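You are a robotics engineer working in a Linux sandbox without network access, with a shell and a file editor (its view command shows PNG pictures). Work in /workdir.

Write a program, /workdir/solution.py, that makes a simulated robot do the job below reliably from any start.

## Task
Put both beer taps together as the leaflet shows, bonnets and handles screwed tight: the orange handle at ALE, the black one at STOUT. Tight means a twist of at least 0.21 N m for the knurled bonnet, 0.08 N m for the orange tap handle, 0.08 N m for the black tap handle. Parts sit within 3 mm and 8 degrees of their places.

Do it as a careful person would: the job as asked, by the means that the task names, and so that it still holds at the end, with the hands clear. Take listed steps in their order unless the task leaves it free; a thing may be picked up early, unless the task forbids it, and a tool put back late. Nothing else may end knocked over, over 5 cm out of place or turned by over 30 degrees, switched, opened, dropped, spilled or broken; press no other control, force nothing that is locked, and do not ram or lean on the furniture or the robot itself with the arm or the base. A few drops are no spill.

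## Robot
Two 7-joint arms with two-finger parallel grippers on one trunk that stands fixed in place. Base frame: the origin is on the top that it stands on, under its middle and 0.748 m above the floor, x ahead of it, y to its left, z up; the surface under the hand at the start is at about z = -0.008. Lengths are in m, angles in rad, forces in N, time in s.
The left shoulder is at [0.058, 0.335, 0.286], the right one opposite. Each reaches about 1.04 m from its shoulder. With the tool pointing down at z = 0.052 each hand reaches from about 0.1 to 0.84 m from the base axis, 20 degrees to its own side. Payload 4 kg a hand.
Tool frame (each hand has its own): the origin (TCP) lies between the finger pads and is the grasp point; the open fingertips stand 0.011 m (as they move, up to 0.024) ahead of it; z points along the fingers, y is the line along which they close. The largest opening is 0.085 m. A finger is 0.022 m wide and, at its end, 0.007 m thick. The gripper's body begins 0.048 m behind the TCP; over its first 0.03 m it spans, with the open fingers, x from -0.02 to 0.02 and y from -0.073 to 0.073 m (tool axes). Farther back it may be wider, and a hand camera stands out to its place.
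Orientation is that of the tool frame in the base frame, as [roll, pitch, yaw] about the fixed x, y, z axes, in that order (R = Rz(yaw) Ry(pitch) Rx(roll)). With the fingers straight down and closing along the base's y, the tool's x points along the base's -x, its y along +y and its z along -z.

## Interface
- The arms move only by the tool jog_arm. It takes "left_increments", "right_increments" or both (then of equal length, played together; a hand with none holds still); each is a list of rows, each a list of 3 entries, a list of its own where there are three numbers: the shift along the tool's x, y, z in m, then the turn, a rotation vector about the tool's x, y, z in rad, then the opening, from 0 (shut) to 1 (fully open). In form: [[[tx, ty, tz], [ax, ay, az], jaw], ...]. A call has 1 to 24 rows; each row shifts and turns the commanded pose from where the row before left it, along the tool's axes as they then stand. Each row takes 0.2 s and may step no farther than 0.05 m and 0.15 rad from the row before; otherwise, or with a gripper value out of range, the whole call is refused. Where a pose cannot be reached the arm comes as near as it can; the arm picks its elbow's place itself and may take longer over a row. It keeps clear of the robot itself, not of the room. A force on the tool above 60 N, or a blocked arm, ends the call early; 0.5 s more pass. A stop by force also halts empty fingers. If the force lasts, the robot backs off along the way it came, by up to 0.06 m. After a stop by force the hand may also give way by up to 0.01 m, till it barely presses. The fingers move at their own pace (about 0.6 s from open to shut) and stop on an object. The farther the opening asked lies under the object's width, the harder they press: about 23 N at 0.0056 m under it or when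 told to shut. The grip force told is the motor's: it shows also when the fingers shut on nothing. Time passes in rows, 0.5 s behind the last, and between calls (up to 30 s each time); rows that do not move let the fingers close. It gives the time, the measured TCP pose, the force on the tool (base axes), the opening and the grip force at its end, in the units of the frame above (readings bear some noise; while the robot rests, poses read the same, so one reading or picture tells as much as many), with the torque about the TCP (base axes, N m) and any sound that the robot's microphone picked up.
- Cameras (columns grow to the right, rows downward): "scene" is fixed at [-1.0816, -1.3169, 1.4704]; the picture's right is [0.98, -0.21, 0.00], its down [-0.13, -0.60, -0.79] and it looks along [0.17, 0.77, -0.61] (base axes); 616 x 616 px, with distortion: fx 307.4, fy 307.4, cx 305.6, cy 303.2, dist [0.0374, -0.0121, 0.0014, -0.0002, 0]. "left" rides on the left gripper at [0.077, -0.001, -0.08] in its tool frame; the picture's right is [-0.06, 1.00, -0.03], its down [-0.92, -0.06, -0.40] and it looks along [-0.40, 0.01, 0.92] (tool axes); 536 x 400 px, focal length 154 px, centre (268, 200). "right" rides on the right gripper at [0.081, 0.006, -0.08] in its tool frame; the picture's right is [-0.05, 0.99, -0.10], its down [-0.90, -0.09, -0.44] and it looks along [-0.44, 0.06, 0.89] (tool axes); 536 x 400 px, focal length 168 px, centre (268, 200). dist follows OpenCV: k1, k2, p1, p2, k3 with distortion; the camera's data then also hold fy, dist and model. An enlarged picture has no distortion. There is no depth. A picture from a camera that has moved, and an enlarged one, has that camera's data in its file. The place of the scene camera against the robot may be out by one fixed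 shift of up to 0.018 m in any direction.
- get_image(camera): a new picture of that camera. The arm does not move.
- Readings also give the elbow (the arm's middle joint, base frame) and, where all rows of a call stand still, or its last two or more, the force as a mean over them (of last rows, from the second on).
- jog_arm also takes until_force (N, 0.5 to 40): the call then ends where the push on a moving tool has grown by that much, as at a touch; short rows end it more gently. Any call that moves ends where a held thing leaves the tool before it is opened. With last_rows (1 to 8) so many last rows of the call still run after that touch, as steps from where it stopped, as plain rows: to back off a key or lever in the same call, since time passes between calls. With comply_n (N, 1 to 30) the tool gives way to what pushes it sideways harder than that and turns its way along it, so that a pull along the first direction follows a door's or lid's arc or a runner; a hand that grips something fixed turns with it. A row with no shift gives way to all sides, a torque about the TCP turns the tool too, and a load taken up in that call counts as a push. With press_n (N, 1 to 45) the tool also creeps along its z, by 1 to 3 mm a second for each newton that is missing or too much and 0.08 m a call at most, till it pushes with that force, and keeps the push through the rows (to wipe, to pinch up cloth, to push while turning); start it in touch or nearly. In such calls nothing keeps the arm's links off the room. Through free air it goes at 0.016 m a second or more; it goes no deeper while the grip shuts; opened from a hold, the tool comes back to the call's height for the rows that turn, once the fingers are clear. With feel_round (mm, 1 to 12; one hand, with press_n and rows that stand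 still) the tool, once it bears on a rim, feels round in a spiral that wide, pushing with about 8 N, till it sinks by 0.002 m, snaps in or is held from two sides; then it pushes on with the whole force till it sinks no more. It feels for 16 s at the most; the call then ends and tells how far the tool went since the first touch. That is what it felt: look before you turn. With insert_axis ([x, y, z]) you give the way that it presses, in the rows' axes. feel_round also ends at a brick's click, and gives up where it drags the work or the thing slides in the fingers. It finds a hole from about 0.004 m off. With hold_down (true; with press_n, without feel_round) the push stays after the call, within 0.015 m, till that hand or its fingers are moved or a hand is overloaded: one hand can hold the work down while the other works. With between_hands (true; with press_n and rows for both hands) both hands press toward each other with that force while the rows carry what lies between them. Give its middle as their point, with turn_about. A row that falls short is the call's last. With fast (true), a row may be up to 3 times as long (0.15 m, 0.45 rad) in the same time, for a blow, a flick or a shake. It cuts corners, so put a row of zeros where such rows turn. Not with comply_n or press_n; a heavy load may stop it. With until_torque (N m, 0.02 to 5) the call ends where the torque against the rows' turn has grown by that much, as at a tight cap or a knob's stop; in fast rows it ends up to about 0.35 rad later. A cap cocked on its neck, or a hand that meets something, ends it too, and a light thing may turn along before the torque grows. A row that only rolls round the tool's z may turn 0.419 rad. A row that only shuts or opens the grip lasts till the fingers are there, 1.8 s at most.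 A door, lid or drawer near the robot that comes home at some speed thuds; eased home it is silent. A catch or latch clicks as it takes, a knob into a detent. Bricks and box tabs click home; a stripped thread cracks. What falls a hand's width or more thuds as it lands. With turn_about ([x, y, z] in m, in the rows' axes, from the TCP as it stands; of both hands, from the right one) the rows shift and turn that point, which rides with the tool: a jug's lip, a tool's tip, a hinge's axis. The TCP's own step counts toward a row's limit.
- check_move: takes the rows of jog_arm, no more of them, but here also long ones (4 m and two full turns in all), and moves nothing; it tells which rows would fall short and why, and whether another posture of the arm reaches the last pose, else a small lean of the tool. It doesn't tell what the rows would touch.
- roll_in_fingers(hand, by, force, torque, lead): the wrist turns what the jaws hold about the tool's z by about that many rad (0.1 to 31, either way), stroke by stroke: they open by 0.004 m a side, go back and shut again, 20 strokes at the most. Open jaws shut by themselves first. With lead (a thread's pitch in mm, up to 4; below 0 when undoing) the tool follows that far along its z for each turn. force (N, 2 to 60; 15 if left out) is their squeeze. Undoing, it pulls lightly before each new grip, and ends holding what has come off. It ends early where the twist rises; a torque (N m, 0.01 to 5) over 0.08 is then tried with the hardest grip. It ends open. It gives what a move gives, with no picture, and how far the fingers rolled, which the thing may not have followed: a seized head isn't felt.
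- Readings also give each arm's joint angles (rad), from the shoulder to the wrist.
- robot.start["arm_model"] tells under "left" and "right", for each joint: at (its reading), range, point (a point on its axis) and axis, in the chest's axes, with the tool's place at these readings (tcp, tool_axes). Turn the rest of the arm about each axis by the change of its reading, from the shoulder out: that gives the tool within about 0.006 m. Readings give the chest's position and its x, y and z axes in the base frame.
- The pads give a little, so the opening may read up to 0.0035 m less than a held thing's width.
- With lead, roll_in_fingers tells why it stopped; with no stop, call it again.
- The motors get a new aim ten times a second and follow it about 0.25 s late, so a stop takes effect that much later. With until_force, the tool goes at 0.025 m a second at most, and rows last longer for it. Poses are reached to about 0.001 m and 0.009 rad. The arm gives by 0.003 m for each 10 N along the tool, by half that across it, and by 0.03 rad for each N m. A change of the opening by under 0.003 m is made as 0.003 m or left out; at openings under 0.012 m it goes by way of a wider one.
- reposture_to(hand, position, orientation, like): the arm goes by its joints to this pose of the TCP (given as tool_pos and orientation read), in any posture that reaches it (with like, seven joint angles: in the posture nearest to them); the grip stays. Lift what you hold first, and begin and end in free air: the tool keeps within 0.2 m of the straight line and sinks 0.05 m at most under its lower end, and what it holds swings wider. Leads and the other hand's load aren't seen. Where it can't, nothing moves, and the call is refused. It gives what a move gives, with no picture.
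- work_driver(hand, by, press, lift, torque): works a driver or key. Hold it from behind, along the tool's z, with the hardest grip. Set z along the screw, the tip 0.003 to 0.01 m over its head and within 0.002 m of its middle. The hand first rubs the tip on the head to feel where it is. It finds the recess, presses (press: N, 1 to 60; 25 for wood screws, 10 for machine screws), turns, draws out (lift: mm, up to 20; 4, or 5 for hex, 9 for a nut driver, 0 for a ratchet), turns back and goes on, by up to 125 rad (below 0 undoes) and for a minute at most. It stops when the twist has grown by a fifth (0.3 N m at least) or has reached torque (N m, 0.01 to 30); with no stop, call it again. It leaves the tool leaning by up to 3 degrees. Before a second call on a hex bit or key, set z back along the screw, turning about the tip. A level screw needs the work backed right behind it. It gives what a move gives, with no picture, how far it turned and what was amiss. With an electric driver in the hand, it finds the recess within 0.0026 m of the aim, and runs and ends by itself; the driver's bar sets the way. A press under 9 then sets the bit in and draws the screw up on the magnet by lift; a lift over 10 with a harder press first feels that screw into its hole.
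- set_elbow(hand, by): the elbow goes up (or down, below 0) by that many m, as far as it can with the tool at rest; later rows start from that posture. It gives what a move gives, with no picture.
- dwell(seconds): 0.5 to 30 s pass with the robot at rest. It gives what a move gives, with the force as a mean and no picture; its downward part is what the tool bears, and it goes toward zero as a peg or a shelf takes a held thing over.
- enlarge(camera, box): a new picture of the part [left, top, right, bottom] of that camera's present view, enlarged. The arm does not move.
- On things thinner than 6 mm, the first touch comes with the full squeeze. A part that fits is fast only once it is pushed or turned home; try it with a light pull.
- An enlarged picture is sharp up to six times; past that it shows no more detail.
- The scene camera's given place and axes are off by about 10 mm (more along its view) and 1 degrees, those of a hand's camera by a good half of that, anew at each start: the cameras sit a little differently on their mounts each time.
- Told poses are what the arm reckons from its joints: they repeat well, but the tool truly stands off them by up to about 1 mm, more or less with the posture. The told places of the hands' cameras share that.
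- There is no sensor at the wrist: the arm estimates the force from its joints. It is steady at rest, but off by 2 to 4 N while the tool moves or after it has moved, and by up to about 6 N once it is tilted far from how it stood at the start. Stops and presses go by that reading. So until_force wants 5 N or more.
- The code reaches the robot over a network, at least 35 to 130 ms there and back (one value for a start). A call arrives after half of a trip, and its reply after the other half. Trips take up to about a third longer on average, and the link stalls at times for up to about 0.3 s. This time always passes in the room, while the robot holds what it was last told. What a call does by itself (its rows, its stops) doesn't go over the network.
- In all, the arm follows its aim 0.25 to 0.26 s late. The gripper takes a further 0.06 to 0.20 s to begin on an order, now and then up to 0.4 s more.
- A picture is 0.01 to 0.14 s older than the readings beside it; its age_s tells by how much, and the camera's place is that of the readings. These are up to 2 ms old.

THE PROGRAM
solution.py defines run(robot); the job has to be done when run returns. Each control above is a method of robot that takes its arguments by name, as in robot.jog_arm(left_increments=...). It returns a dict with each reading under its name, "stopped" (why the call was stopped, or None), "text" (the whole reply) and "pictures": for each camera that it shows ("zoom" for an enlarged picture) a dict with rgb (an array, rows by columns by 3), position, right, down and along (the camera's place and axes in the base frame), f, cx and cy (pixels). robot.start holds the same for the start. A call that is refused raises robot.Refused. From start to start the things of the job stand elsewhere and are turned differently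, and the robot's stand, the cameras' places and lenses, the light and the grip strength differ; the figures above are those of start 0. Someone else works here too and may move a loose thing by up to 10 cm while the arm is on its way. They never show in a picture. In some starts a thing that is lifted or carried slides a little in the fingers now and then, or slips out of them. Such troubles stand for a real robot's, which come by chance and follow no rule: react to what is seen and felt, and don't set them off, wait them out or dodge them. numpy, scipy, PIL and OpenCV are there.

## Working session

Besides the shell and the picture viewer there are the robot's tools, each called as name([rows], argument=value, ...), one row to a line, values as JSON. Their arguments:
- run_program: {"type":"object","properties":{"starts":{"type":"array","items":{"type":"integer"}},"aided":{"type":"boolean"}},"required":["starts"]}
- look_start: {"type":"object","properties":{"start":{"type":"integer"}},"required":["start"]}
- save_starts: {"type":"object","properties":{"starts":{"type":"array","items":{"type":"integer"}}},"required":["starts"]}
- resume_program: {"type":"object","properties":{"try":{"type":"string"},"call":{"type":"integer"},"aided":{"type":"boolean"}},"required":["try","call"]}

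Start 0 reads:
clock: 0.0
left_tool_pos: [0.4901, 0.2349, 0.3258]
left_orientation: [-3.14, 0.002, 3.142]
left_wrist_force: [0.0, 0.0, 0.0]
left_moment: [0.0, 0.0, 0.0]
left_finger_gap: 0.0852
left_gripper_force: 0.1
left_joint angles: [-0.473, 0.553, -1.183, 1.395, 0.508, 1.522, 2.466]
left_elbow: [0.2481, 0.437, 0.6472]
right_tool_pos: [0.4452, -0.1153, 0.2726]
right_orientation: [-3.142, 0.0, 3.141]
right_wrist_force: [0.0, 0.0, 0.0]
right_moment: [0.0, 0.0, 0.0]
right_finger_gap: 0.0852
right_gripper_force: 0.0
right_joint angles: [0.11, 0.408, -0.579, 1.531, 0.23, 1.271, 2.421]
right_elbow: [0.223, -0.3181, 0.6742]
chest position: [0.0002, 0.0002, 0.2858]
chest axes: [[1.0, -0.0002, 0.0], [0.0002, 1.0, 0.0], [0.0, 0.0, 1.0]]
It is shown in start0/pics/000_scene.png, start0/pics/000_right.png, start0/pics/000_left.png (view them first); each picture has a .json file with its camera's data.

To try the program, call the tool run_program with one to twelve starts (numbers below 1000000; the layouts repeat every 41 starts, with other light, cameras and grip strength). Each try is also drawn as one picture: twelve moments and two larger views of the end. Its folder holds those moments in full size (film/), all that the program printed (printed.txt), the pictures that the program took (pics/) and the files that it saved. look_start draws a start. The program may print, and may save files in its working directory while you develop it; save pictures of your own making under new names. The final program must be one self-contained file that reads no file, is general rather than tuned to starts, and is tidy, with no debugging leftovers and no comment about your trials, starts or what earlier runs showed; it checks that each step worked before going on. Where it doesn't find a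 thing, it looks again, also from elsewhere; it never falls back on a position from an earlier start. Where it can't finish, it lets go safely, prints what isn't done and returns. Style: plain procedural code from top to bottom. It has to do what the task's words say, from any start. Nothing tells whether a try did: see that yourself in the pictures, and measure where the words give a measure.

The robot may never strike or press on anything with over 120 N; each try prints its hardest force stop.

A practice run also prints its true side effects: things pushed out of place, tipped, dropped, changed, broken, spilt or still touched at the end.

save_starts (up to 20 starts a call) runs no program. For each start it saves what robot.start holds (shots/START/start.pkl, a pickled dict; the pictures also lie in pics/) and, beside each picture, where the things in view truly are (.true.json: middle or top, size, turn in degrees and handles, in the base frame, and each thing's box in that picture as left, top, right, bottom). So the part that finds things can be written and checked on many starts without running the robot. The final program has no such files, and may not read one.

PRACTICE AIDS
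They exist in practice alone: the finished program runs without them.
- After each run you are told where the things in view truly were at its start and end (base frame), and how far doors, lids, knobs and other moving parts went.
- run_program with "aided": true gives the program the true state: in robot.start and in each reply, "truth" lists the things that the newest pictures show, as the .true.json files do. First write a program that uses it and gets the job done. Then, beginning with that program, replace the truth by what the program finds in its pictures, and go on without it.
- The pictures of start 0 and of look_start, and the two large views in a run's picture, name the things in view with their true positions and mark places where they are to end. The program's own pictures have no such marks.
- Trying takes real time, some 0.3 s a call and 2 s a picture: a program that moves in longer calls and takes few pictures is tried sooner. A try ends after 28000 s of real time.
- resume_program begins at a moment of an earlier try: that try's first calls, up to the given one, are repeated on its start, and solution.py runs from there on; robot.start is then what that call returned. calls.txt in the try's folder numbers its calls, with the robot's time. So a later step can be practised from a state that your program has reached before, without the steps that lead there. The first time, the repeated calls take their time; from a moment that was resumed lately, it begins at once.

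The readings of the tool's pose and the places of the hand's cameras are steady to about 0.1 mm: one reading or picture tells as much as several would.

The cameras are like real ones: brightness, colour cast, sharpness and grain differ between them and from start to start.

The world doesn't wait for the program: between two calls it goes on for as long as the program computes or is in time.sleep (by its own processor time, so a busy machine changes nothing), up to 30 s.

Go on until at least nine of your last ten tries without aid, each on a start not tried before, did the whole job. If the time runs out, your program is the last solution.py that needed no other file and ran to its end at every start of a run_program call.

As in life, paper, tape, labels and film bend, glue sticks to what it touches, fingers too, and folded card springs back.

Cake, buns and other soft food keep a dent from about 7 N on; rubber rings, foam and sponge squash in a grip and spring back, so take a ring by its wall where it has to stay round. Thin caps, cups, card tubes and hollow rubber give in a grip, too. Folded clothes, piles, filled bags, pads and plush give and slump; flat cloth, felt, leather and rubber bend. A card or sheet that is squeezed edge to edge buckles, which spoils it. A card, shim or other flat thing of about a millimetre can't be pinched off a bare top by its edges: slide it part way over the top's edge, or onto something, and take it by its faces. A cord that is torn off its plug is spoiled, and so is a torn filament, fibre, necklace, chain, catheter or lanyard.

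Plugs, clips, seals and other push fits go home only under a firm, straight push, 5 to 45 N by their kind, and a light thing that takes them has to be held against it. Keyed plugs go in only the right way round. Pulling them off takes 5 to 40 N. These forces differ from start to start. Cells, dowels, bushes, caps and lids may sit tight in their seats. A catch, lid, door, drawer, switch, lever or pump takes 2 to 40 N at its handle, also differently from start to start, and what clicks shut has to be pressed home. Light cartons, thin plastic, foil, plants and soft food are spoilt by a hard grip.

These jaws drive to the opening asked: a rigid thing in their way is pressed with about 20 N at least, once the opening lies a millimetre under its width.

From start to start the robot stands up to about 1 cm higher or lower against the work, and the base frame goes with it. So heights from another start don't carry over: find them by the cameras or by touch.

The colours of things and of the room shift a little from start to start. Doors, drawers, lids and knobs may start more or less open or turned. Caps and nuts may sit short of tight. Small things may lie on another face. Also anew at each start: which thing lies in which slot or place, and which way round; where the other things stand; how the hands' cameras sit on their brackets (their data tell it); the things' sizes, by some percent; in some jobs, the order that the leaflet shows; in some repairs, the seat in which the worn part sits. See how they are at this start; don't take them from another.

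```bash
cd /workdir && ls -laR . | head -50 && cat start0/pics/*.json; nproc; free -g; python3 -V
```

```text
.:
total 16
drwxr-xr-x  4 agent agent 4096 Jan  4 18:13 .
drwxr-xr-x 22 root  root  4096 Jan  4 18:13 ..
drwxr-xr-x  2 agent agent 4096 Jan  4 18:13 pics
drwxr-xr-x  3 agent agent 4096 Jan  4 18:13 start0

./pics:
total 8
drwxr-xr-x 2 agent agent 4096 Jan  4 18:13 .
drwxr-xr-x 4 agent agent 4096 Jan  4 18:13 ..

./start0:
total 12
drwxr-xr-x 3 agent agent 4096 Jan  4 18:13 .
drwxr-xr-x 4 agent agent 4096 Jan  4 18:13 ..
drwxr-xr-x 2 agent agent 4096 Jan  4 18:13 pics

./start0/pics:
total 1016
drwxr-xr-x 2 agent agent   4096 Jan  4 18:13 .
drwxr-xr-x 3 agent agent   4096 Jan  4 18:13 ..
-rw-r--r-- 1 agent agent    197 Jan  1  1970 000_left.json
-rw-r--r-- 1 agent agent 274005 Jan  1  1970 000_left.png
-rw-r--r-- 1 agent agent    198 Jan  1  1970 000_right.json
-rw-r--r-- 1 agent agent 331034 Jan  1  1970 000_right.png
-rw-r--r-- 1 agent agent    278 Jan  1  1970 000_scene.json
-rw-r--r-- 1 agent agent 411513 Jan  1  1970 000_scene.png
{"position": [0.4134, 0.2334, 0.4037], "right": [0.0538, 0.998, 0.0327], "down": [0.9167, -0.0624, 0.3949], "along": [0.3961, 0.0088, -0.9182], "f": 153.9, "cx": 268.0, "cy": 200.0, "age_s": 0.022}{"position": [0.3645, -0.1088, 0.3501], "right": [0.0473, 0.9942, 0.096], "down": [0.8961, -0.0847, 0.4357], "along": [0.4413, 0.0655, -0.8949], "f": 168.0, "cx": 268.0, "cy": 200.0, "age_s": 0.025}{"position": [-1.0816, -1.3169, 1.4704], "right": [0.9768, -0.2142, 0.0], "down": [-0.1317, -0.6005, -0.7887], "along": [0.169, 0.7704, -0.6147], "f": 307.4, "cx": 305.6, "cy": 303.2, "fy": 307.4, "dist": [0.0374, -0.0121, 0.0014, -0.0002, 0], "model": "radial", "age_s": 0.024}2
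               total        used        free      shared  buff/cache   available
Mem:               3           0           3           0           0           3
Swap:              0           0           0
Python 3.13.15
```

View /workdir/start0/pics/000_scene.png

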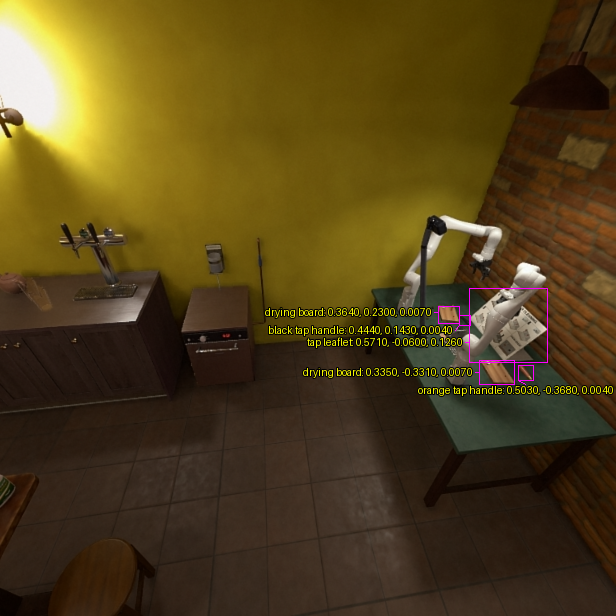

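View /workdir/start0/pics/000_right.png

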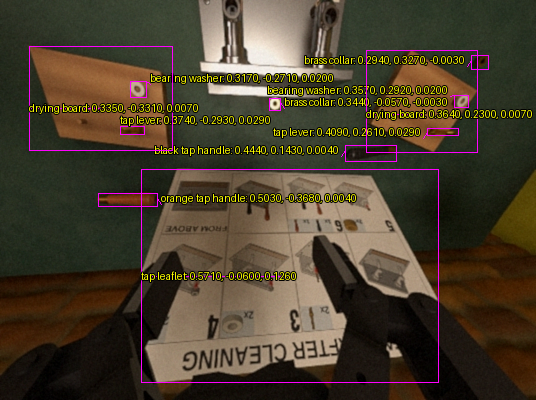

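View /workdir/start0/pics/000_left.png

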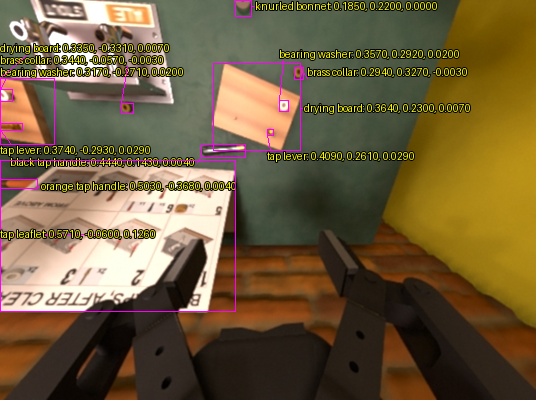

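save_starts(starts=[0,1,2,3,4,5,6,7,8,9,10,11,12,13,14,15,16,17,18,19])

```text
shots/0: start.pkl, pics/000_scene.true.json, pics/000_right.true.json, pics/000_left.true.json
shots/1: start.pkl, pics/000_scene.true.json, pics/000_right.true.json, pics/000_left.true.json
shots/2: start.pkl, pics/000_scene.true.json, pics/000_right.true.json, pics/000_left.true.json
shots/3: start.pkl, pics/000_scene.true.json, pics/000_right.true.json, pics/000_left.true.json
shots/4: start.pkl, pics/000_scene.true.json, pics/000_right.true.json, pics/000_left.true.json
shots/5: start.pkl, pics/000_scene.true.json, pics/000_right.true.json, pics/000_left.true.json
shots/6: start.pkl, pics/000_scene.true.json, pics/000_right.true.json, pics/000_left.true.json
shots/7: start.pkl, pics/000_scene.true.json, pics/000_right.true.json, pics/000_left.true.json
shots/8: start.pkl, pics/000_scene.true.json, pics/000_right.true.json, pics/000_left.true.json
shots/9: start.pkl, pics/000_scene.true.json, pics/000_right.true.json, pics/000_left.true.json
shots/10: start.pkl, pics/000_scene.true.json, pics/000_right.true.json, pics/000_left.true.json
shots/11: start.pkl, pics/000_scene.true.json, pics/000_right.true.json, pics/000_left.true.json
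shots/12: start.pkl, pics/000_scene.true.json, pics/000_right.true.json, pics/000_left.true.json
shots/13: start.pkl, pics/000_scene.true.json, pics/000_right.true.json, pics/000_left.true.json
shots/14: start.pkl, pics/000_scene.true.json, pics/000_right.true.json, pics/000_left.true.json
shots/15: start.pkl, pics/000_scene.true.json, pics/000_right.true.json, pics/000_left.true.json
shots/16: start.pkl, pics/000_scene.true.json, pics/000_right.true.json, pics/000_left.true.json
shots/17: start.pkl, pics/000_scene.true.json, pics/000_right.true.json, pics/000_left.true.json
shots/18: start.pkl, pics/000_scene.true.json, pics/000_right.true.json, pics/000_left.true.json
shots/19: start.pkl, pics/000_scene.true.json, pics/000_right.true.json, pics/000_left.true.json
```

look_start(start=1)

```text
clock: 0.0
left_tool_pos: [0.4566, 0.0557, 0.3845]
left_orientation: [-3.142, 0.001, -3.14]
left_wrist_force: [0.0, 0.0, 0.0]
left_moment: [0.0, 0.0, 0.0]
left_finger_gap: 0.0852
left_gripper_force: 0.1
left_joint angles: [0.429, 0.433, -0.305, 1.077, 0.126, 1.649, 2.442]
left_elbow: [0.2209, 0.2621, 0.6688]
right_tool_pos: [0.4596, -0.3655, 0.277]
right_orientation: [-3.141, 0.0, -3.14]
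right_wrist_force: [0.0, 0.0, 0.0]
right_moment: [0.0, 0.0, 0.0]
right_finger_gap: 0.0852
right_gripper_force: 0.1
right_joint angles: [0.826, 0.522, 1.412, 1.693, -0.524, 1.386, -2.473]
right_elbow: [0.2139, -0.1791, 0.6479]
chest position: [0.0, 0.0001, 0.2858]
chest axes: [[1.0, 0.0005, 0.0], [-0.0005, 1.0, 0.0], [0.0, 0.0, 1.0]]
pictures: runs/002_start1/pics/000_scene.png, runs/002_start1/pics/000_right.png, runs/002_start1/pics/000_left.png
```

```bash
cd /workdir && ls -R shots/0 runs; for f in shots/0/pics/*.true.json; do echo $f; cat $f; echo; done; python3 -c "
import pickle
d=pickle.load(open('shots/0/start.pkl','rb'))
for k,v in d.items():
    if k=='pictures':
        for c,p in v.items(): print(c,{a:(b if a!='rgb' else b.shape) for a,b in p.items()})
    else: print(k,repr(v))
"; pip list 2>/dev/null
```

```text
runs:
002_start1

runs/002_start1:
pics

runs/002_start1/pics:
000_left.json
000_left.png
000_right.json
000_right.png
000_scene.json
000_scene.png

shots/0:
pics
start.pkl

shots/0/pics:
000_left.json
000_left.png
000_left.true.json
000_right.json
000_right.png
000_right.true.json
000_scene.json
000_scene.png
000_scene.true.json
shots/0/pics/000_left.true.json
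{"time_s": 0.0, "things": [{"name": "tap lever", "centre": [0.409, 0.261, 0.029], "size": [0.014, 0.014, 0.06], "yaw": 68.0, "tilt": 0, "foot_top_z": [-0.001, 0.058], "box": [267, 129, 273, 135]}, {"name": "bearing washer", "centre": [0.357, 0.292, 0.02], "size": [0.02, 0.02, 0.005], "yaw": -117.0, "tilt": 0, "foot_top_z": [0.018, 0.023], "box": [279, 100, 288, 111]}, {"name": "brass collar", "centre": [0.294, 0.327, -0.003], "size": [0.018, 0.018, 0.01], "yaw": 1.0, "tilt": 0, "foot_top_z": [-0.008, 0.002], "box": [294, 67, 303, 79]}, {"name": "tap lever", "centre": [0.374, -0.293, 0.029], "size": [0.014, 0.014, 0.06], "yaw": 78.0, "tilt": 0, "foot_top_z": [-0.001, 0.058], "box": [0, 123, 22, 130]}, {"name": "bearing washer", "centre": [0.317, -0.271, 0.02], "size": [0.02, 0.02, 0.005], "yaw": -116.0, "tilt": 0, "foot_top_z": [0.018, 0.023], "box": [0, 89, 12, 101]}, {"name": "brass collar", "centre": [0.344, -0.057, -0.003], "size": [0.018, 0.018, 0.01], "yaw": -145.0, "tilt": 0, "foot_top_z": [-0.008, 0.002], "box": [121, 103, 133, 113]}, {"name": "knurled bonnet", "centre": [0.185, 0.22, 0.0], "size": [0.03, 0.03, 0.017], "yaw": -23.0, "tilt": 0, "foot_top_z": [-0.008, 0.009], "box": [235, 0, 251, 16]}, {"name": "orange tap handle", "centre": [0.503, -0.368, 0.004], "size": [0.027, 0.027, 0.105], "yaw": -4.0, "tilt": 88, "foot_top_z": [-0.015, 0.022], "box": [0, 179, 37, 188]}, {"name": "black tap handle", "centre": [0.444, 0.143, 0.004], "size": [0.027, 0.027, 0.105], "yaw": -170.0, "tilt": 88, "foot_top_z": [-0.015, 0.023], "box": [201, 144, 245, 157]}, {"name": "tap leaflet", "centre": [0.571, -0.06, 0.126], "size": [0.424, 0.195, 0.268], "yaw": -97.0, "tilt": 0, "foot_top_z": [-0.008, 0.26], "box": [0, 160, 235, 311]}, {"name": "drying board", "centre": [0.364, 0.23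, 0.007], "size": [0.169, 0.12, 0.03], "yaw": -112.0, "tilt": 0, "foot_top_z": [-0.008, 0.022], "box": [213, 63, 300, 150]}, {"name": "drying board", "centre": [0.335, -0.331, 0.007], "size": [0.169, 0.12, 0.03], "yaw": -102.0, "tilt": 0, "foot_top_z": [-0.008, 0.022], "box": [0, 78, 54, 144]}]}
shots/0/pics/000_right.true.json
{"time_s": 0.0, "things": [{"name": "tap lever", "centre": [0.409, 0.261, 0.029], "size": [0.014, 0.014, 0.06], "yaw": 68.0, "tilt": 0, "foot_top_z": [-0.001, 0.058], "box": [427, 128, 458, 135]}, {"name": "bearing washer", "centre": [0.357, 0.292, 0.02], "size": [0.02, 0.02, 0.005], "yaw": -117.0, "tilt": 0, "foot_top_z": [0.018, 0.023], "box": [454, 95, 468, 107]}, {"name": "brass collar", "centre": [0.294, 0.327, -0.003], "size": [0.018, 0.018, 0.01], "yaw": 1.0, "tilt": 0, "foot_top_z": [-0.008, 0.002], "box": [471, 55, 488, 69]}, {"name": "tap lever", "centre": [0.374, -0.293, 0.029], "size": [0.014, 0.014, 0.06], "yaw": 78.0, "tilt": 0, "foot_top_z": [-0.001, 0.058], "box": [120, 126, 144, 134]}, {"name": "bearing washer", "centre": [0.317, -0.271, 0.02], "size": [0.02, 0.02, 0.005], "yaw": -116.0, "tilt": 0, "foot_top_z": [0.018, 0.023], "box": [130, 81, 146, 97]}, {"name": "brass collar", "centre": [0.344, -0.057, -0.003], "size": [0.018, 0.018, 0.01], "yaw": -145.0, "tilt": 0, "foot_top_z": [-0.008, 0.002], "box": [269, 98, 280, 110]}, {"name": "knurled bonnet", "centre": [0.185, 0.22, 0.0], "size": [0.03, 0.03, 0.017], "yaw": -23.0, "tilt": 0, "foot_top_z": [-0.008, 0.009]}, {"name": "orange tap handle", "centre": [0.503, -0.368, 0.004], "size": [0.027, 0.027, 0.105], "yaw": -4.0, "tilt": 88, "foot_top_z": [-0.015, 0.022], "box": [98, 193, 157, 206]}, {"name": "black tap handle", "centre": [0.444, 0.143, 0.004], "size": [0.027, 0.027, 0.105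], "yaw": -170.0, "tilt": 88, "foot_top_z": [-0.015, 0.023], "box": [345, 145, 396, 161]}, {"name": "tap leaflet", "centre": [0.571, -0.06, 0.126], "size": [0.424, 0.195, 0.268], "yaw": -97.0, "tilt": 0, "foot_top_z": [-0.008, 0.26], "box": [141, 169, 438, 382]}, {"name": "drying board", "centre": [0.364, 0.23, 0.007], "size": [0.169, 0.12, 0.03], "yaw": -112.0, "tilt": 0, "foot_top_z": [-0.008, 0.022], "box": [366, 50, 477, 152]}, {"name": "drying board", "centre": [0.335, -0.331, 0.007], "size": [0.169, 0.12, 0.03], "yaw": -102.0, "tilt": 0, "foot_top_z": [-0.008, 0.022], "box": [29, 46, 172, 150]}]}
shots/0/pics/000_scene.true.json
{"time_s": 0.0, "things": [{"name": "tap lever", "centre": [0.409, 0.261, 0.029], "size": [0.014, 0.014, 0.06], "yaw": 68.0, "tilt": 0, "foot_top_z": [-0.001, 0.058]}, {"name": "bearing washer", "centre": [0.357, 0.292, 0.02], "size": [0.02, 0.02, 0.005], "yaw": -117.0, "tilt": 0, "foot_top_z": [0.018, 0.023]}, {"name": "brass collar", "centre": [0.294, 0.327, -0.003], "size": [0.018, 0.018, 0.01], "yaw": 1.0, "tilt": 0, "foot_top_z": [-0.008, 0.002]}, {"name": "tap lever", "centre": [0.374, -0.293, 0.029], "size": [0.014, 0.014, 0.06], "yaw": 78.0, "tilt": 0, "foot_top_z": [-0.001, 0.058]}, {"name": "bearing washer", "centre": [0.317, -0.271, 0.02], "size": [0.02, 0.02, 0.005], "yaw": -116.0, "tilt": 0, "foot_top_z": [0.018, 0.023]}, {"name": "brass collar", "centre": [0.344, -0.057, -0.003], "size": [0.018, 0.018, 0.01], "yaw": -145.0, "tilt": 0, "foot_top_z": [-0.008, 0.002]}, {"name": "knurled bonnet", "centre": [0.185, 0.22, 0.0], "size": [0.03, 0.03, 0.017], "yaw": -23.0, "tilt": 0, "foot_top_z": [-0.008, 0.009]}, {"name": "orange tap handle", "centre": [0.503, -0.368, 0.004], "size": [0.027, 0.027, 0.105], "yaw": -4.0, "tilt": 88, "foot_top_z":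 [-0.015, 0.022], "box": [518, 365, 533, 380]}, {"name": "black tap handle", "centre": [0.444, 0.143, 0.004], "size": [0.027, 0.027, 0.105], "yaw": -170.0, "tilt": 88, "foot_top_z": [-0.015, 0.023], "box": [459, 315, 470, 325]}, {"name": "tap leaflet", "centre": [0.571, -0.06, 0.126], "size": [0.424, 0.195, 0.268], "yaw": -97.0, "tilt": 0, "foot_top_z": [-0.008, 0.26], "box": [469, 288, 547, 362]}, {"name": "drying board", "centre": [0.364, 0.23, 0.007], "size": [0.169, 0.12, 0.03], "yaw": -112.0, "tilt": 0, "foot_top_z": [-0.008, 0.022], "box": [438, 306, 459, 323]}, {"name": "drying board", "centre": [0.335, -0.331, 0.007], "size": [0.169, 0.12, 0.03], "yaw": -102.0, "tilt": 0, "foot_top_z": [-0.008, 0.022], "box": [479, 360, 514, 384]}]}
stopped None
text 'clock: 0.0\nleft_tool_pos: [0.4901, 0.2349, 0.3258]\nleft_orientation: [-3.14, 0.002, 3.142]\nleft_wrist_force: [0.0, 0.0, 0.0]\nleft_moment: [0.0, 0.0, 0.0]\nleft_finger_gap: 0.0852\nleft_gripper_force: 0.1\nleft_joint angles: [-0.473, 0.553, -1.183, 1.395, 0.508, 1.522, 2.466]\nleft_elbow: [0.2481, 0.437, 0.6472]\nright_tool_pos: [0.4452, -0.1153, 0.2726]\nright_orientation: [-3.142, 0.0, 3.141]\nright_wrist_force: [0.0, 0.0, 0.0]\nright_moment: [0.0, 0.0, 0.0]\nright_finger_gap: 0.0852\nright_gripper_force: 0.0\nright_joint angles: [0.11, 0.408, -0.579, 1.531, 0.23, 1.271, 2.421]\nright_elbow: [0.223, -0.3181, 0.6742]\nchest position: [0.0002, 0.0002, 0.2858]\nchest axes: [[1.0, -0.0002, 0.0], [0.0002, 1.0, 0.0], [0.0, 0.0, 1.0]]'
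clock 0.0
left_tool_pos [0.4901, 0.2349, 0.3258]
left_orientation [-3.14, 0.002, 3.142]
left_wrist_force [0.0, 0.0, 0.0]
left_moment [0.0, 0.0, 0.0]
left_finger_gap 0.0852
left_gripper_force 0.1
left_joint angles [-0.473, 0.553, -1.183, 1.395, 0.508, 1.522, 2.466]
left_elbow [0.2481, 0.437, 0.6472]
right_tool_pos [0.4452, -0.1153, 0.2726]
right_orientation [-3.142, 0.0, 3.141]
right_wrist_force [0.0, 0.0, 0.0]
right_moment [0.0, 0.0, 0.0]
right_finger_gap 0.0852
right_gripper_force 0.0
right_joint angles [0.11, 0.408, -0.579, 1.531, 0.23, 1.271, 2.421]
right_elbow [0.223, -0.3181, 0.6742]
chest position [0.0002, 0.0002, 0.2858]
chest axes [[1.0, -0.0002, 0.0], [0.0002, 1.0, 0.0], [0.0, 0.0, 1.0]]
scene {'position': array([-1.0816, -1.3169,  1.4704]), 'right': array([ 0.9768, -0.2142,  0.    ]), 'down': array([-0.1317, -0.6005, -0.7887]), 'along': array([ 0.169 ,  0.7704, -0.6147]), 'f': 307.4, 'cx': 305.6, 'cy': 303.2, 'fy': 307.4, 'dist': array([ 0.0374, -0.0121,  0.0014, -0.0002,  0.    ]), 'model': 'radial', 'age_s': 0.024, 'rgb': (616, 616, 3)}
right {'position': array([ 0.3645, -0.1088,  0.3501]), 'right': array([0.0473, 0.9942, 0.096 ]), 'down': array([ 0.8961, -0.0847,  0.4357]), 'along': array([ 0.4413,  0.0655, -0.8949]), 'f': 168.0, 'cx': 268.0, 'cy': 200.0, 'age_s': 0.025, 'rgb': (400, 536, 3)}
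left {'position': array([0.4134, 0.2334, 0.4037]), 'right': array([0.0538, 0.998 , 0.0327]), 'down': array([ 0.9167, -0.0624,  0.3949]), 'along': array([ 0.3961,  0.0088, -0.9182]), 'f': 153.9, 'cx': 268.0, 'cy': 200.0, 'age_s': 0.022, 'rgb': (400, 536, 3)}
arm_model {'left': {'at': [-0.47316, 0.55344, -1.18298, 1.39504, 0.50859, 1.52175, 2.46528], 'range': [[-3.05433, 3.05433], [-2.19911, 2.19911], [-3.05433, 3.05433], [0.03491, 2.53073], [-3.05433, 3.05433], [-2.04204, 2.04204], [-3.05433, 3.05433]], 'point': [[0.06, 0.33, -0.1283], [0.0576, 0.3348, 0.0], [0.1531, 0.3909, 0.179], [0.2481, 0.4368, 0.3611], [0.4071, 0.3021, 0.3544], [0.4896, 0.2357, 0.3494], [0.4897, 0.2353, 0.182]], 'axis': [[0.0, 0.0, -1.0], [-0.4557, 0.8901, 0.0], [0.4678, 0.2395, 0.8507], [0.5287, 0.6955, -0.4866], [0.7791, -0.6251, -0.0469], [0.6258, 0.78, -0.0002], [0.0015, -0.0015, -1.0]], 'slides': [False, False, False, False, False, False, False], 'tcp': [0.4899, 0.2351, 0.0399], 'tool_axes': [[-1.0, -0.0001, -0.0015], [-0.0001, 1.0, -0.0015], [0.0015, -0.0015, -1.0]]}, 'right': {'at': [0.10996, 0.40753, -0.57997, 1.53135, 0.22969, 1.27095, 2.42147], 'range': [[-3.05433, 3.05433], [-2.19911, 2.19911], [-3.05433, 3.05433], [0.03491, 2.53073], [-3.05433, 3.05433], [-2.04204, 2.04204], [-3.05433, 3.05433]], 'point': [[0.06, -0.33, -0.1283], [0.0606, -0.3353, 0.0], [0.1442, -0.3325, 0.1932], [0.2233, -0.3184, 0.3877], [0.3692, -0.1821, 0.3276], [0.4452, -0.1152, 0.2963], [0.4451, -0.1151, 0.1289]], 'axis': [[0.0, 0.0, 1.0], [-0.1097, 0.994, 0.0], [-0.394, -0.0435, -0.9181], [-0.5918, 0.7762, 0.2172], [-0.7182, -0.6302, 0.2951], [-0.6596, 0.7516, -0.0003], [-0.0005, 0.0, 1.0]], 'slides': [False, False, False, False, False, False, False], 'tcp': [0.4452, -0.1151, -0.0132], 'tool_axes': [[-1.0, -0.0001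, -0.0005], [-0.0001, 1.0, 0.0], [0.0005, 0.0, -1.0]]}}
```

View /workdir/runs/002_start1/pics/000_left.png

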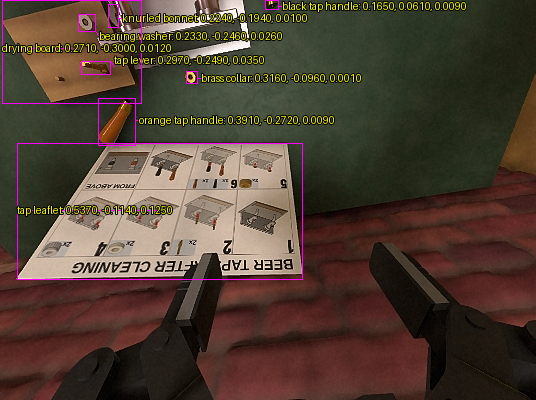

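View /workdir/runs/002_start1/pics/000_right.png

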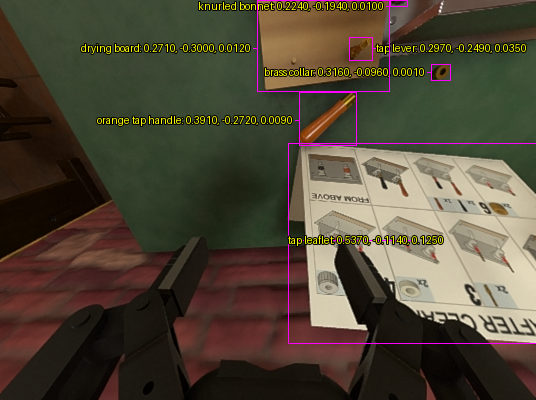

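View /workdir/runs/002_start1/pics/000_scene.png

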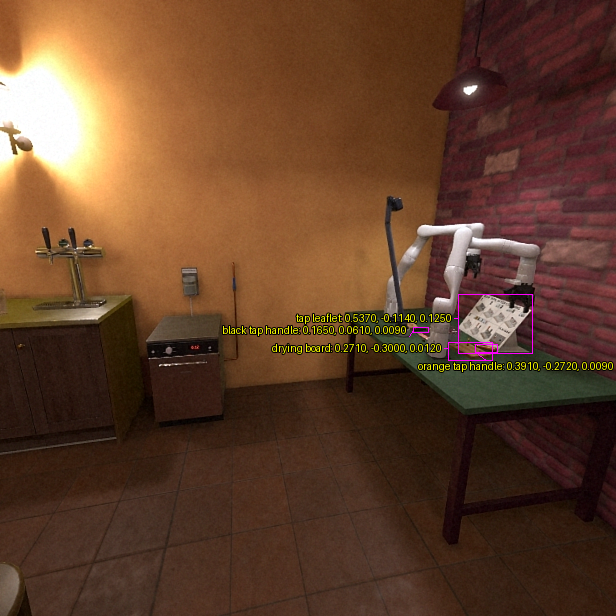

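save_starts(starts=[20,21,22,23,24,25,26,27,28,29,30,31,32,33,34,35,36,37,38,39])

```text
shots/20: start.pkl, pics/000_scene.true.json, pics/000_right.true.json, pics/000_left.true.json
shots/21: start.pkl, pics/000_scene.true.json, pics/000_right.true.json, pics/000_left.true.json
shots/22: start.pkl, pics/000_scene.true.json, pics/000_right.true.json, pics/000_left.true.json
shots/23: start.pkl, pics/000_scene.true.json, pics/000_right.true.json, pics/000_left.true.json
shots/24: start.pkl, pics/000_scene.true.json, pics/000_right.true.json, pics/000_left.true.json
shots/25: start.pkl, pics/000_scene.true.json, pics/000_right.true.json, pics/000_left.true.json
shots/26: start.pkl, pics/000_scene.true.json, pics/000_right.true.json, pics/000_left.true.json
shots/27: start.pkl, pics/000_scene.true.json, pics/000_right.true.json, pics/000_left.true.json
shots/28: start.pkl, pics/000_scene.true.json, pics/000_right.true.json, pics/000_left.true.json
shots/29: start.pkl, pics/000_scene.true.json, pics/000_right.true.json, pics/000_left.true.json
shots/30: start.pkl, pics/000_scene.true.json, pics/000_right.true.json, pics/000_left.true.json
shots/31: start.pkl, pics/000_scene.true.json, pics/000_right.true.json, pics/000_left.true.json
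shots/32: start.pkl, pics/000_scene.true.json, pics/000_right.true.json, pics/000_left.true.json
shots/33: start.pkl, pics/000_scene.true.json, pics/000_right.true.json, pics/000_left.true.json
shots/34: start.pkl, pics/000_scene.true.json, pics/000_right.true.json, pics/000_left.true.json
shots/35: start.pkl, pics/000_scene.true.json, pics/000_right.true.json, pics/000_left.true.json
shots/36: start.pkl, pics/000_scene.true.json, pics/000_right.true.json, pics/000_left.true.json
shots/37: start.pkl, pics/000_scene.true.json, pics/000_right.true.json, pics/000_left.true.json
shots/38: start.pkl, pics/000_scene.true.json, pics/000_right.true.json, pics/000_left.true.json
shots/39: start.pkl, pics/000_scene.true.json, pics/000_right.true.json, pics/000_left.true.json
```

```bash
mkdir -p /workdir/dev && cd /workdir && cat > dev/lib0.py <<'E'
import numpy as np, cv2, pickle, json, time
from scipy.spatial.transform import Rotation as Rot

DOWN = np.array([[-1.0, 0, 0], [0, 1, 0], [0, 0, -1]])
S = {}
def rz(a): return Rot.from_rotvec([0, 0, a]).as_matrix()
def ry(a): return Rot.from_rotvec([0, a, 0]).as_matrix()
def rx(a): return Rot.from_rotvec([a, 0, 0]).as_matrix()
def note(r):
    S['r'] = r
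    return r
def pose(h):
    r = S['r']
    return np.array(r[h + '_tool_pos']), Rot.from_euler('xyz', r[h + '_orientation']).as_matrix()
def rows_to(p0, R0, p1, R1, jaw, step=0.045, turn=0.14):
    w = Rot.from_matrix(R0.T @ R1).as_rotvec()
    n = max(1, int(np.ceil(max(np.linalg.norm(p1 - p0) / step, np.linalg.norm(w) / turn))))
    rows = []
    R = R0
    for i in range(n):
        rows.append([(R.T @ (p1 - p0) / n).tolist(), (w / n).tolist(), float(jaw)])
        R = R @ Rot.from_rotvec(w / n).as_matrix()
    return rows
def go(robot, h, p, R, jaw=1, step=0.045, **kw):
    p0, R0 = pose(h)
    rows = rows_to(p0, R0, np.array(p, float), R, jaw, step)
    while rows:
        r = note(robot.jog_arm(**{h + '_increments': rows[:24]}, **kw))
        rows = rows[24:]
        if r['stopped']:
            print('STOP', r['stopped']); break
    p1, R1 = pose(h)
    print('go', h, np.round(p, 4), 'err', np.round(p1 - p, 4), np.round(Rot.from_matrix(R.T @ R1).as_rotvec(), 3), r[h + '_joint angles'], r['clock'])
    return r
E
cat > dev/t1.py <<'E'
def run(robot):
    note(robot.start)
    print(robot.start.get('truth'))
    r = go(robot, 'left', [0.35, 0.35, 0.35], DOWN)
    print(r['text']); print(r.keys(), r['pictures'].keys())
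    r = go(robot, 'right', [0.36, -0.06, 0.34], ry(-0.5) @ DOWN)
    r = robot.get_image(camera='right')
    print(r['text']); print(r.keys(), r['pictures'].keys())
    r = robot.enlarge(camera='right', box=[150, 80, 400, 260])
    print(r['text']); print({k: (v if k != 'rgb' else v.shape) for k, v in r['pictures']['zoom'].items()})
    r = go(robot, 'right', [0.45, -0.06, 0.30], ry(-0.6) @ DOWN)
    r = robot.get_image(camera='right')
    for x in (100, 180, 260, 340):
        for y in (50, 130):
            r = robot.enlarge(camera='right', box=[x, y, x + 110, y + 100])
            print({k: (v if k != 'rgb' else v.shape) for k, v in r['pictures']['zoom'].items()}, r.get('clock'))
    r = go(robot, 'right', [0.30, -0.06, 0.25], DOWN)
    r = robot.get_image(camera='right')
    print(r.get('truth'))
    r = robot.enlarge(camera='right', box=[180, 60, 360, 200])
    r = go(robot, 'right', [0.25, -0.06, 0.25], ry(0.3) @ DOWN)
    r = robot.get_image(camera='right')
    print(r.get('truth'))
    r = robot.enlarge(camera='scene', box=[380, 200, 560, 400])
E
cat dev/lib0.py dev/t1.py > solution.py
```

```text
(no output)
```

run_program(starts=[0], aided=true)

```text
start 0: the program ran to its end; ended at 10 s after 20 calls; force stops 0; side effects: none; picture: runs/004_start0/film.png
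truly, at the start (base frame, m): tap lever middle [0.409, 0.261, 0.029], turned 68.0 degrees; bearing washer middle [0.357, 0.292, 0.02], turned -117.0 degrees; brass collar middle [0.294, 0.327, -0.003], turned 1.0 degrees; tap lever middle [0.374, -0.293, 0.029], turned 78.0 degrees; bearing washer middle [0.317, -0.271, 0.02], turned -116.0 degrees; brass collar middle [0.344, -0.057, -0.003], turned -145.0 degrees; knurled bonnet middle [0.185, 0.22, 0.0], turned -23.0 degrees; orange tap handle middle [0.503, -0.368, 0.004], turned -4.0 degrees; black tap handle middle [0.444, 0.143, 0.004], turned -170.0 degrees; tap leaflet middle [0.571, -0.06, 0.126], turned -97.0 degrees; drying board middle [0.364, 0.23, 0.007], turned -112.0 degrees; drying board middle [0.335, -0.331, 0.007], turned -102.0 degrees
truly, at the end (base frame, m): tap lever middle [0.409, 0.261, 0.029], turned 68.0 degrees; bearing washer middle [0.357, 0.292, 0.02], turned -117.0 degrees; brass collar middle [0.294, 0.327, -0.003], turned 1.0 degrees; tap lever middle [0.374, -0.293, 0.029], turned 78.0 degrees; bearing washer middle [0.317, -0.271, 0.02], turned -116.0 degrees; brass collar middle [0.344, -0.057, -0.003], turned -145.0 degrees; knurled bonnet middle [0.185, 0.22, 0.0], turned -23.0 degrees; orange tap handle middle [0.503, -0.368, 0.004], turned -4.0 degrees; knurled bonnet middle [0.151, -0.272, 0.0], turned -36.0 degrees; black tap handle middle [0.444, 0.143, 0.004], turned -170.0 degrees; tap leaflet middle [0.571, -0.06, 0.126], turned -97.0 degrees; drying board middle [0.364, 0.23, 0.007], turned -112.0 degrees; drying board middle [0.335, -0.331, 0.007], turned -102.0 degrees
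: 88, 'foot_top_z': [-0.015, 0.023]}, {'name': 'tap leaflet', 'centre': [0.571, -0.06, 0.126], 'size': [0.424, 0.195, 0.268], 'yaw': -97.0, 'tilt': 0, 'foot_top_z': [-0.008, 0.26]}, {'name': 'drying board', 'centre': [0.364, 0.23, 0.007], 'size': [0.169, 0.12, 0.03], 'yaw': -112.0, 'tilt': 0, 'foot_top_z': [-0.008, 0.022]}, {'name': 'drying board', 'centre': [0.335, -0.331, 0.007], 'size': [0.169, 0.12, 0.03], 'yaw': -102.0, 'tilt': 0, 'foot_top_z': [-0.008, 0.022]}]
go right [ 0.25 -0.06  0.25] err [-0.0001  0.0002  0.0003] [-0.005  0.    -0.001] [0.204, 0.356, -0.74, 1.77, -0.007, 1.283, 2.21] 9.3
[{'name': 'tap lever', 'centre': [0.409, 0.261, 0.029], 'size': [0.014, 0.014, 0.06], 'yaw': 68.0, 'tilt': 0, 'foot_top_z': [-0.001, 0.058]}, {'name': 'bearing washer', 'centre': [0.357, 0.292, 0.02], 'size': [0.02, 0.02, 0.005], 'yaw': -117.0, 'tilt': 0, 'foot_top_z': [0.018, 0.023]}, {'name': 'brass collar', 'centre': [0.294, 0.327, -0.003], 'size': [0.018, 0.018, 0.01], 'yaw': 1.0, 'tilt': 0, 'foot_top_z': [-0.008, 0.002]}, {'name': 'tap lever', 'centre': [0.374, -0.293, 0.029], 'size': [0.014, 0.014, 0.06], 'yaw': 78.0, 'tilt': 0, 'foot_top_z': [-0.001, 0.058]}, {'name': 'bearing washer', 'centre': [0.317, -0.271, 0.02], 'size': [0.02, 0.02, 0.005], 'yaw': -116.0, 'tilt': 0, 'foot_top_z': [0.018, 0.023]}, {'name': 'brass collar', 'centre': [0.344, -0.057, -0.003], 'size': [0.018, 0.018, 0.01], 'yaw': -145.0, 'tilt': 0, 'foot_top_z': [-0.008, 0.002]}, {'name': 'knurled bonnet', 'centre': [0.185, 0.22, 0.0], 'size': [0.03, 0.03, 0.017], 'yaw': -23.0, 'tilt': 0, 'foot_top_z': [-0.008, 0.009]}, {'name': 'orange tap handle', 'centre': [0.503, -0.368, 0.004], 'size': [0.027, 0.027, 0.105], 'yaw': -4.0, 'tilt': 88, 'foot_top_z': [-0.015, 0.022]}, {'name': 'knurled bonnet', 'centre':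 [0.151, -0.272, 0.0], 'size': [0.03, 0.03, 0.017], 'yaw': -36.0, 'tilt': 0, 'foot_top_z': [-0.008, 0.009]}, {'name': 'black tap handle', 'centre': [0.444, 0.143, 0.004], 'size': [0.027, 0.027, 0.105], 'yaw': -170.0, 'tilt': 88, 'foot_top_z': [-0.015, 0.023]}, {'name': 'tap leaflet', 'centre': [0.571, -0.06, 0.126], 'size': [0.424, 0.195, 0.268], 'yaw': -97.0, 'tilt': 0, 'foot_top_z': [-0.008, 0.26]}, {'name': 'drying board', 'centre': [0.364, 0.23, 0.007], 'size': [0.169, 0.12, 0.03], 'yaw': -112.0, 'tilt': 0, 'foot_top_z': [-0.008, 0.022]}, {'name': 'drying board', 'centre': [0.335, -0.331, 0.007], 'size': [0.169, 0.12, 0.03], 'yaw': -102.0, 'tilt': 0, 'foot_top_z': [-0.008, 0.022]}]
```

```bash
cd /workdir && ls -R runs/004_start0; cut -c1-400 runs/004_start0/printed.txt; cat runs/004_start0/calls.txt | cut -c1-200
```

```text
runs/004_start0:
calls.txt
film
film.png
pics
printed.txt
solution.py

runs/004_start0/film:
00_0s.png
01_0s.png
02_0s.png
03_5s.png
04_5s.png
05_5s.png
06_5s.png
07_5s.png
08_5s.png
09_10s.png
10_10s.png
11_10s.png

runs/004_start0/pics:
000_left.json
000_left.png
000_right.json
000_right.png
000_scene.json
000_scene.png
003_right.json
003_right.png
004_zoom.json
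004_zoom.png
006_right.json
006_right.png
007_zoom.json
007_zoom.png
009_zoom.json
009_zoom.png
010_zoom.json
010_zoom.png
011_zoom.json
011_zoom.png
012_zoom.json
012_zoom.png
013_zoom.json
013_zoom.png
014_zoom.json
014_zoom.png
015_zoom.json
015_zoom.png
017_right.json
017_right.png
018_zoom.json
018_zoom.png
020_right.json
020_right.png
021_zoom.json
021_zoom.png
[{'name': 'tap lever', 'centre': [0.409, 0.261, 0.029], 'size': [0.014, 0.014, 0.06], 'yaw': 68.0, 'tilt': 0, 'foot_top_z': [-0.001, 0.058]}, {'name': 'bearing washer', 'centre': [0.357, 0.292, 0.02], 'size': [0.02, 0.02, 0.005], 'yaw': -117.0, 'tilt': 0, 'foot_top_z': [0.018, 0.023]}, {'name': 'brass collar', 'centre': [0.294, 0.327, -0.003], 'size': [0.018, 0.018, 0.01], 'yaw': 1.0, 'tilt': 0, '
go left [0.35 0.35 0.35] err [-0.0008  0.0002 -0.0002] [ 0.002 -0.005  0.   ] [-1.461, 0.389, -1.836, 1.747, 0.377, 1.501, 2.721] 1.7
clock: 1.7
left_tool_pos: [0.3492, 0.3502, 0.3498]
left_orientation: [-3.14, 0.005, -3.142]
left_wrist_force: [2.7, -0.1, -0.1]
left_moment: [-0.01, 0.41, -0.09]
left_finger_gap: 0.0852
left_gripper_force: 0.0
left_joint angles: [-1.461, 0.389, -1.836, 1.747, 0.377, 1.501, 2.721]
left_elbow: [0.064, 0.4851, 0.6771]
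right_tool_pos: [0.4452, -0.1154, 0.2724]
right_orientation: [-3.142, 0.0, 3.141]
right_wrist_force: [0.0, 0.0, 0.0]
right_moment: [0.01, -0.02, 0.0]
right_finger_gap: 0.0852
right_gripper_force: 0.1
right_joint angles: [0.11, 0.408, -0.579, 1.531, 0.229, 1.271, 2.421]
right_elbow: [0.2238, -0.318, 0.673]
left joints allow a turn about the tool's z of: [1.047, -6.283]
chest position: [0.0002, 0.0002, 0.2858]
chest axes: [[1.0, 0.0, 0.0], [0.0, 1.0, 0.0], [0.0, 0.0, 1.0]]
dict_keys(['stopped', 'text', 'clock', 'left_tool_pos', 'left_orientation', 'left_wrist_force', 'left_moment', 'left_finger_gap', 'left_gripper_force', 'left_joint angles', 'left_elbow', 'right_tool_pos', 'right_orientation', 'right_wrist_force', 'right_moment', 'right_finger_gap', 'right_gripper_force', 'right_joint angles', 'right_elbow', "left joints allow a turn about the tool's z of", 'chest 
go right [ 0.36 -0.06  0.34] err [-0.0004  0.0002  0.0004] [-0.005 -0.006  0.001] [0.405, 0.047, -0.677, 1.843, 0.541, 1.066, 1.845] 3.1
taken
dict_keys(['stopped', 'text', 'taken', 'truth', 'pictures']) dict_keys(['right'])
2.14 times; it has an f, cx and cy of its own
{'position': array([ 0.2518, -0.0537,  0.3693]), 'right': array([-0.0071,  0.9937,  0.1124]), 'down': array([ 0.5753, -0.0879,  0.8132]), 'along': array([ 0.8179,  0.0704, -0.5709]), 'f': 360.2, 'cx': 253.0, 'cy': 264.3, 'age_s': 0.035, 'rgb': (400, 536, 3)}
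go right [ 0.45 -0.06  0.3 ] err [ 0.0001 -0.001  -0.0014] [ 0.005  0.008 -0.003] [0.393, 0.211, -0.595, 1.873, 0.801, 0.894, 1.73] 4.8
{'position': array([ 0.3397, -0.0542,  0.3178]), 'right': array([-0.0138,  0.9948,  0.101 ]), 'down': array([ 0.4997, -0.0805,  0.8625]), 'along': array([ 0.8661,  0.0624, -0.496 ]), 'f': 672.0, 'cx': 720.0, 'cy': 600.0, 'age_s': 0.029, 'rgb': (400, 536, 3)} None
{'position': array([ 0.3396, -0.0542,  0.3178]), 'right': array([-0.0139,  0.9948,  0.1011]), 'down': array([ 0.4996, -0.0806,  0.8626]), 'along': array([ 0.8662,  0.0625, -0.4958]), 'f': 672.0, 'cx': 720.0, 'cy': 280.0, 'age_s': 0.025, 'rgb': (400, 536, 3)} None
{'position': array([ 0.3396, -0.0542,  0.3179]), 'right': array([-0.014 ,  0.9948,  0.1012]), 'down': array([ 0.4995, -0.0807,  0.8626]), 'along': array([ 0.8662,  0.0627, -0.4957]), 'f': 672.0, 'cx': 400.0, 'cy': 600.0, 'age_s': 0.032, 'rgb': (400, 536, 3)} None
{'position': array([ 0.3396, -0.0542,  0.3179]), 'right': array([-0.0141,  0.9948,  0.1013]), 'down': array([ 0.4994, -0.0807,  0.8626]), 'along': array([ 0.8663,  0.0627, -0.4956]), 'f': 672.0, 'cx': 400.0, 'cy': 280.0, 'age_s': 0.038, 'rgb': (400, 536, 3)} None
{'position': array([ 0.3396, -0.0542,  0.318 ]), 'right': array([-0.0141,  0.9948,  0.1014]), 'down': array([ 0.4994, -0.0808,  0.8627]), 'along': array([ 0.8663,  0.0628, -0.4956]), 'f': 672.0, 'cx': 80.0, 'cy': 600.0, 'age_s': 0.044, 'rgb': (400, 536, 3)} None
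{'position': array([ 0.3396, -0.0541,  0.318 ]), 'right': array([-0.0141,  0.9948,  0.1014]), 'down': array([ 0.4994, -0.0808,  0.8626]), 'along': array([ 0.8663,  0.0628, -0.4956]), 'f': 672.0, 'cx': 80.0, 'cy': 280.0, 'age_s': 0.027, 'rgb': (400, 536, 3)} None
{'position': array([ 0.3396, -0.0541,  0.318 ]), 'right': array([-0.0141,  0.9948,  0.1014]), 'down': array([ 0.4994, -0.0808,  0.8626]), 'along': array([ 0.8663,  0.0628, -0.4956]), 'f': 672.0, 'cx': -240.0, 'cy': 600.0, 'age_s': 0.03, 'rgb': (400, 536, 3)} None
{'position': array([ 0.3396, -0.0541,  0.318 ]), 'right': array([-0.014 ,  0.9948,  0.1014]), 'down': array([ 0.4994, -0.0808,  0.8626]), 'along': array([ 0.8662,  0.0628, -0.4957]), 'f': 672.0, 'cx': -240.0, 'cy': 280.0, 'age_s': 0.023, 'rgb': (400, 536, 3)} None
go right [ 0.3  -0.06  0.25] err [0.     0.0009 0.0002] [ 0.    -0.003  0.002] [0.279, 0.257, -0.7, 1.824, 0.185, 1.124, 2.096] 7.8
[{'name': 'tap lever', 'centre': [0.409, 0.261, 0.029], 'size': [0.014, 0.014, 0.06], 'yaw': 68.0, 'tilt': 0, 'foot_top_z': [-0.001, 0.058]}, {'name': 'bearing washer', 'centre': [0.357, 0.292, 0.02], 'size': [0.02, 0.02, 0.005], 'yaw': -117.0, 'tilt': 0, 'foot_top_z': [0.018, 0.023]}, {'name': 'brass collar', 'centre': [0.294, 0.327, -0.003], 'size': [0.018, 0.018, 0.01], 'yaw': 1.0, 'tilt': 0, '
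go right [ 0.25 -0.06  0.25] err [-0.0001  0.0002  0.0003] [-0.005  0.    -0.001] [0.204, 0.356, -0.74, 1.77, -0.007, 1.283, 2.21] 9.3
[{'name': 'tap lever', 'centre': [0.409, 0.261, 0.029], 'size': [0.014, 0.014, 0.06], 'yaw': 68.0, 'tilt': 0, 'foot_top_z': [-0.001, 0.058]}, {'name': 'bearing washer', 'centre': [0.357, 0.292, 0.02], 'size': [0.02, 0.02, 0.005], 'yaw': -117.0, 'tilt': 0, 'foot_top_z': [0.018, 0.023]}, {'name': 'brass collar', 'centre': [0.294, 0.327, -0.003], 'size': [0.018, 0.018, 0.01], 'yaw': 1.0, 'tilt': 0, '
1 1.7 s jog_arm
2 3.1 s jog_arm
3 3.3 s get_image
4 3.4 s enlarge
5 4.8 s jog_arm
6 5.0 s get_image
7 5.1 s enlarge
8 5.2 s enlarge
9 5.4 s enlarge
10 5.5 s enlarge
11 5.7 s enlarge
12 5.8 s enlarge
13 6.0 s enlarge
14 6.2 s enlarge
15 7.8 s jog_arm
16 7.9 s get_image
17 8.1 s enlarge
18 9.3 s jog_arm
19 9.5 s get_image
20 9.6 s enlarge
```

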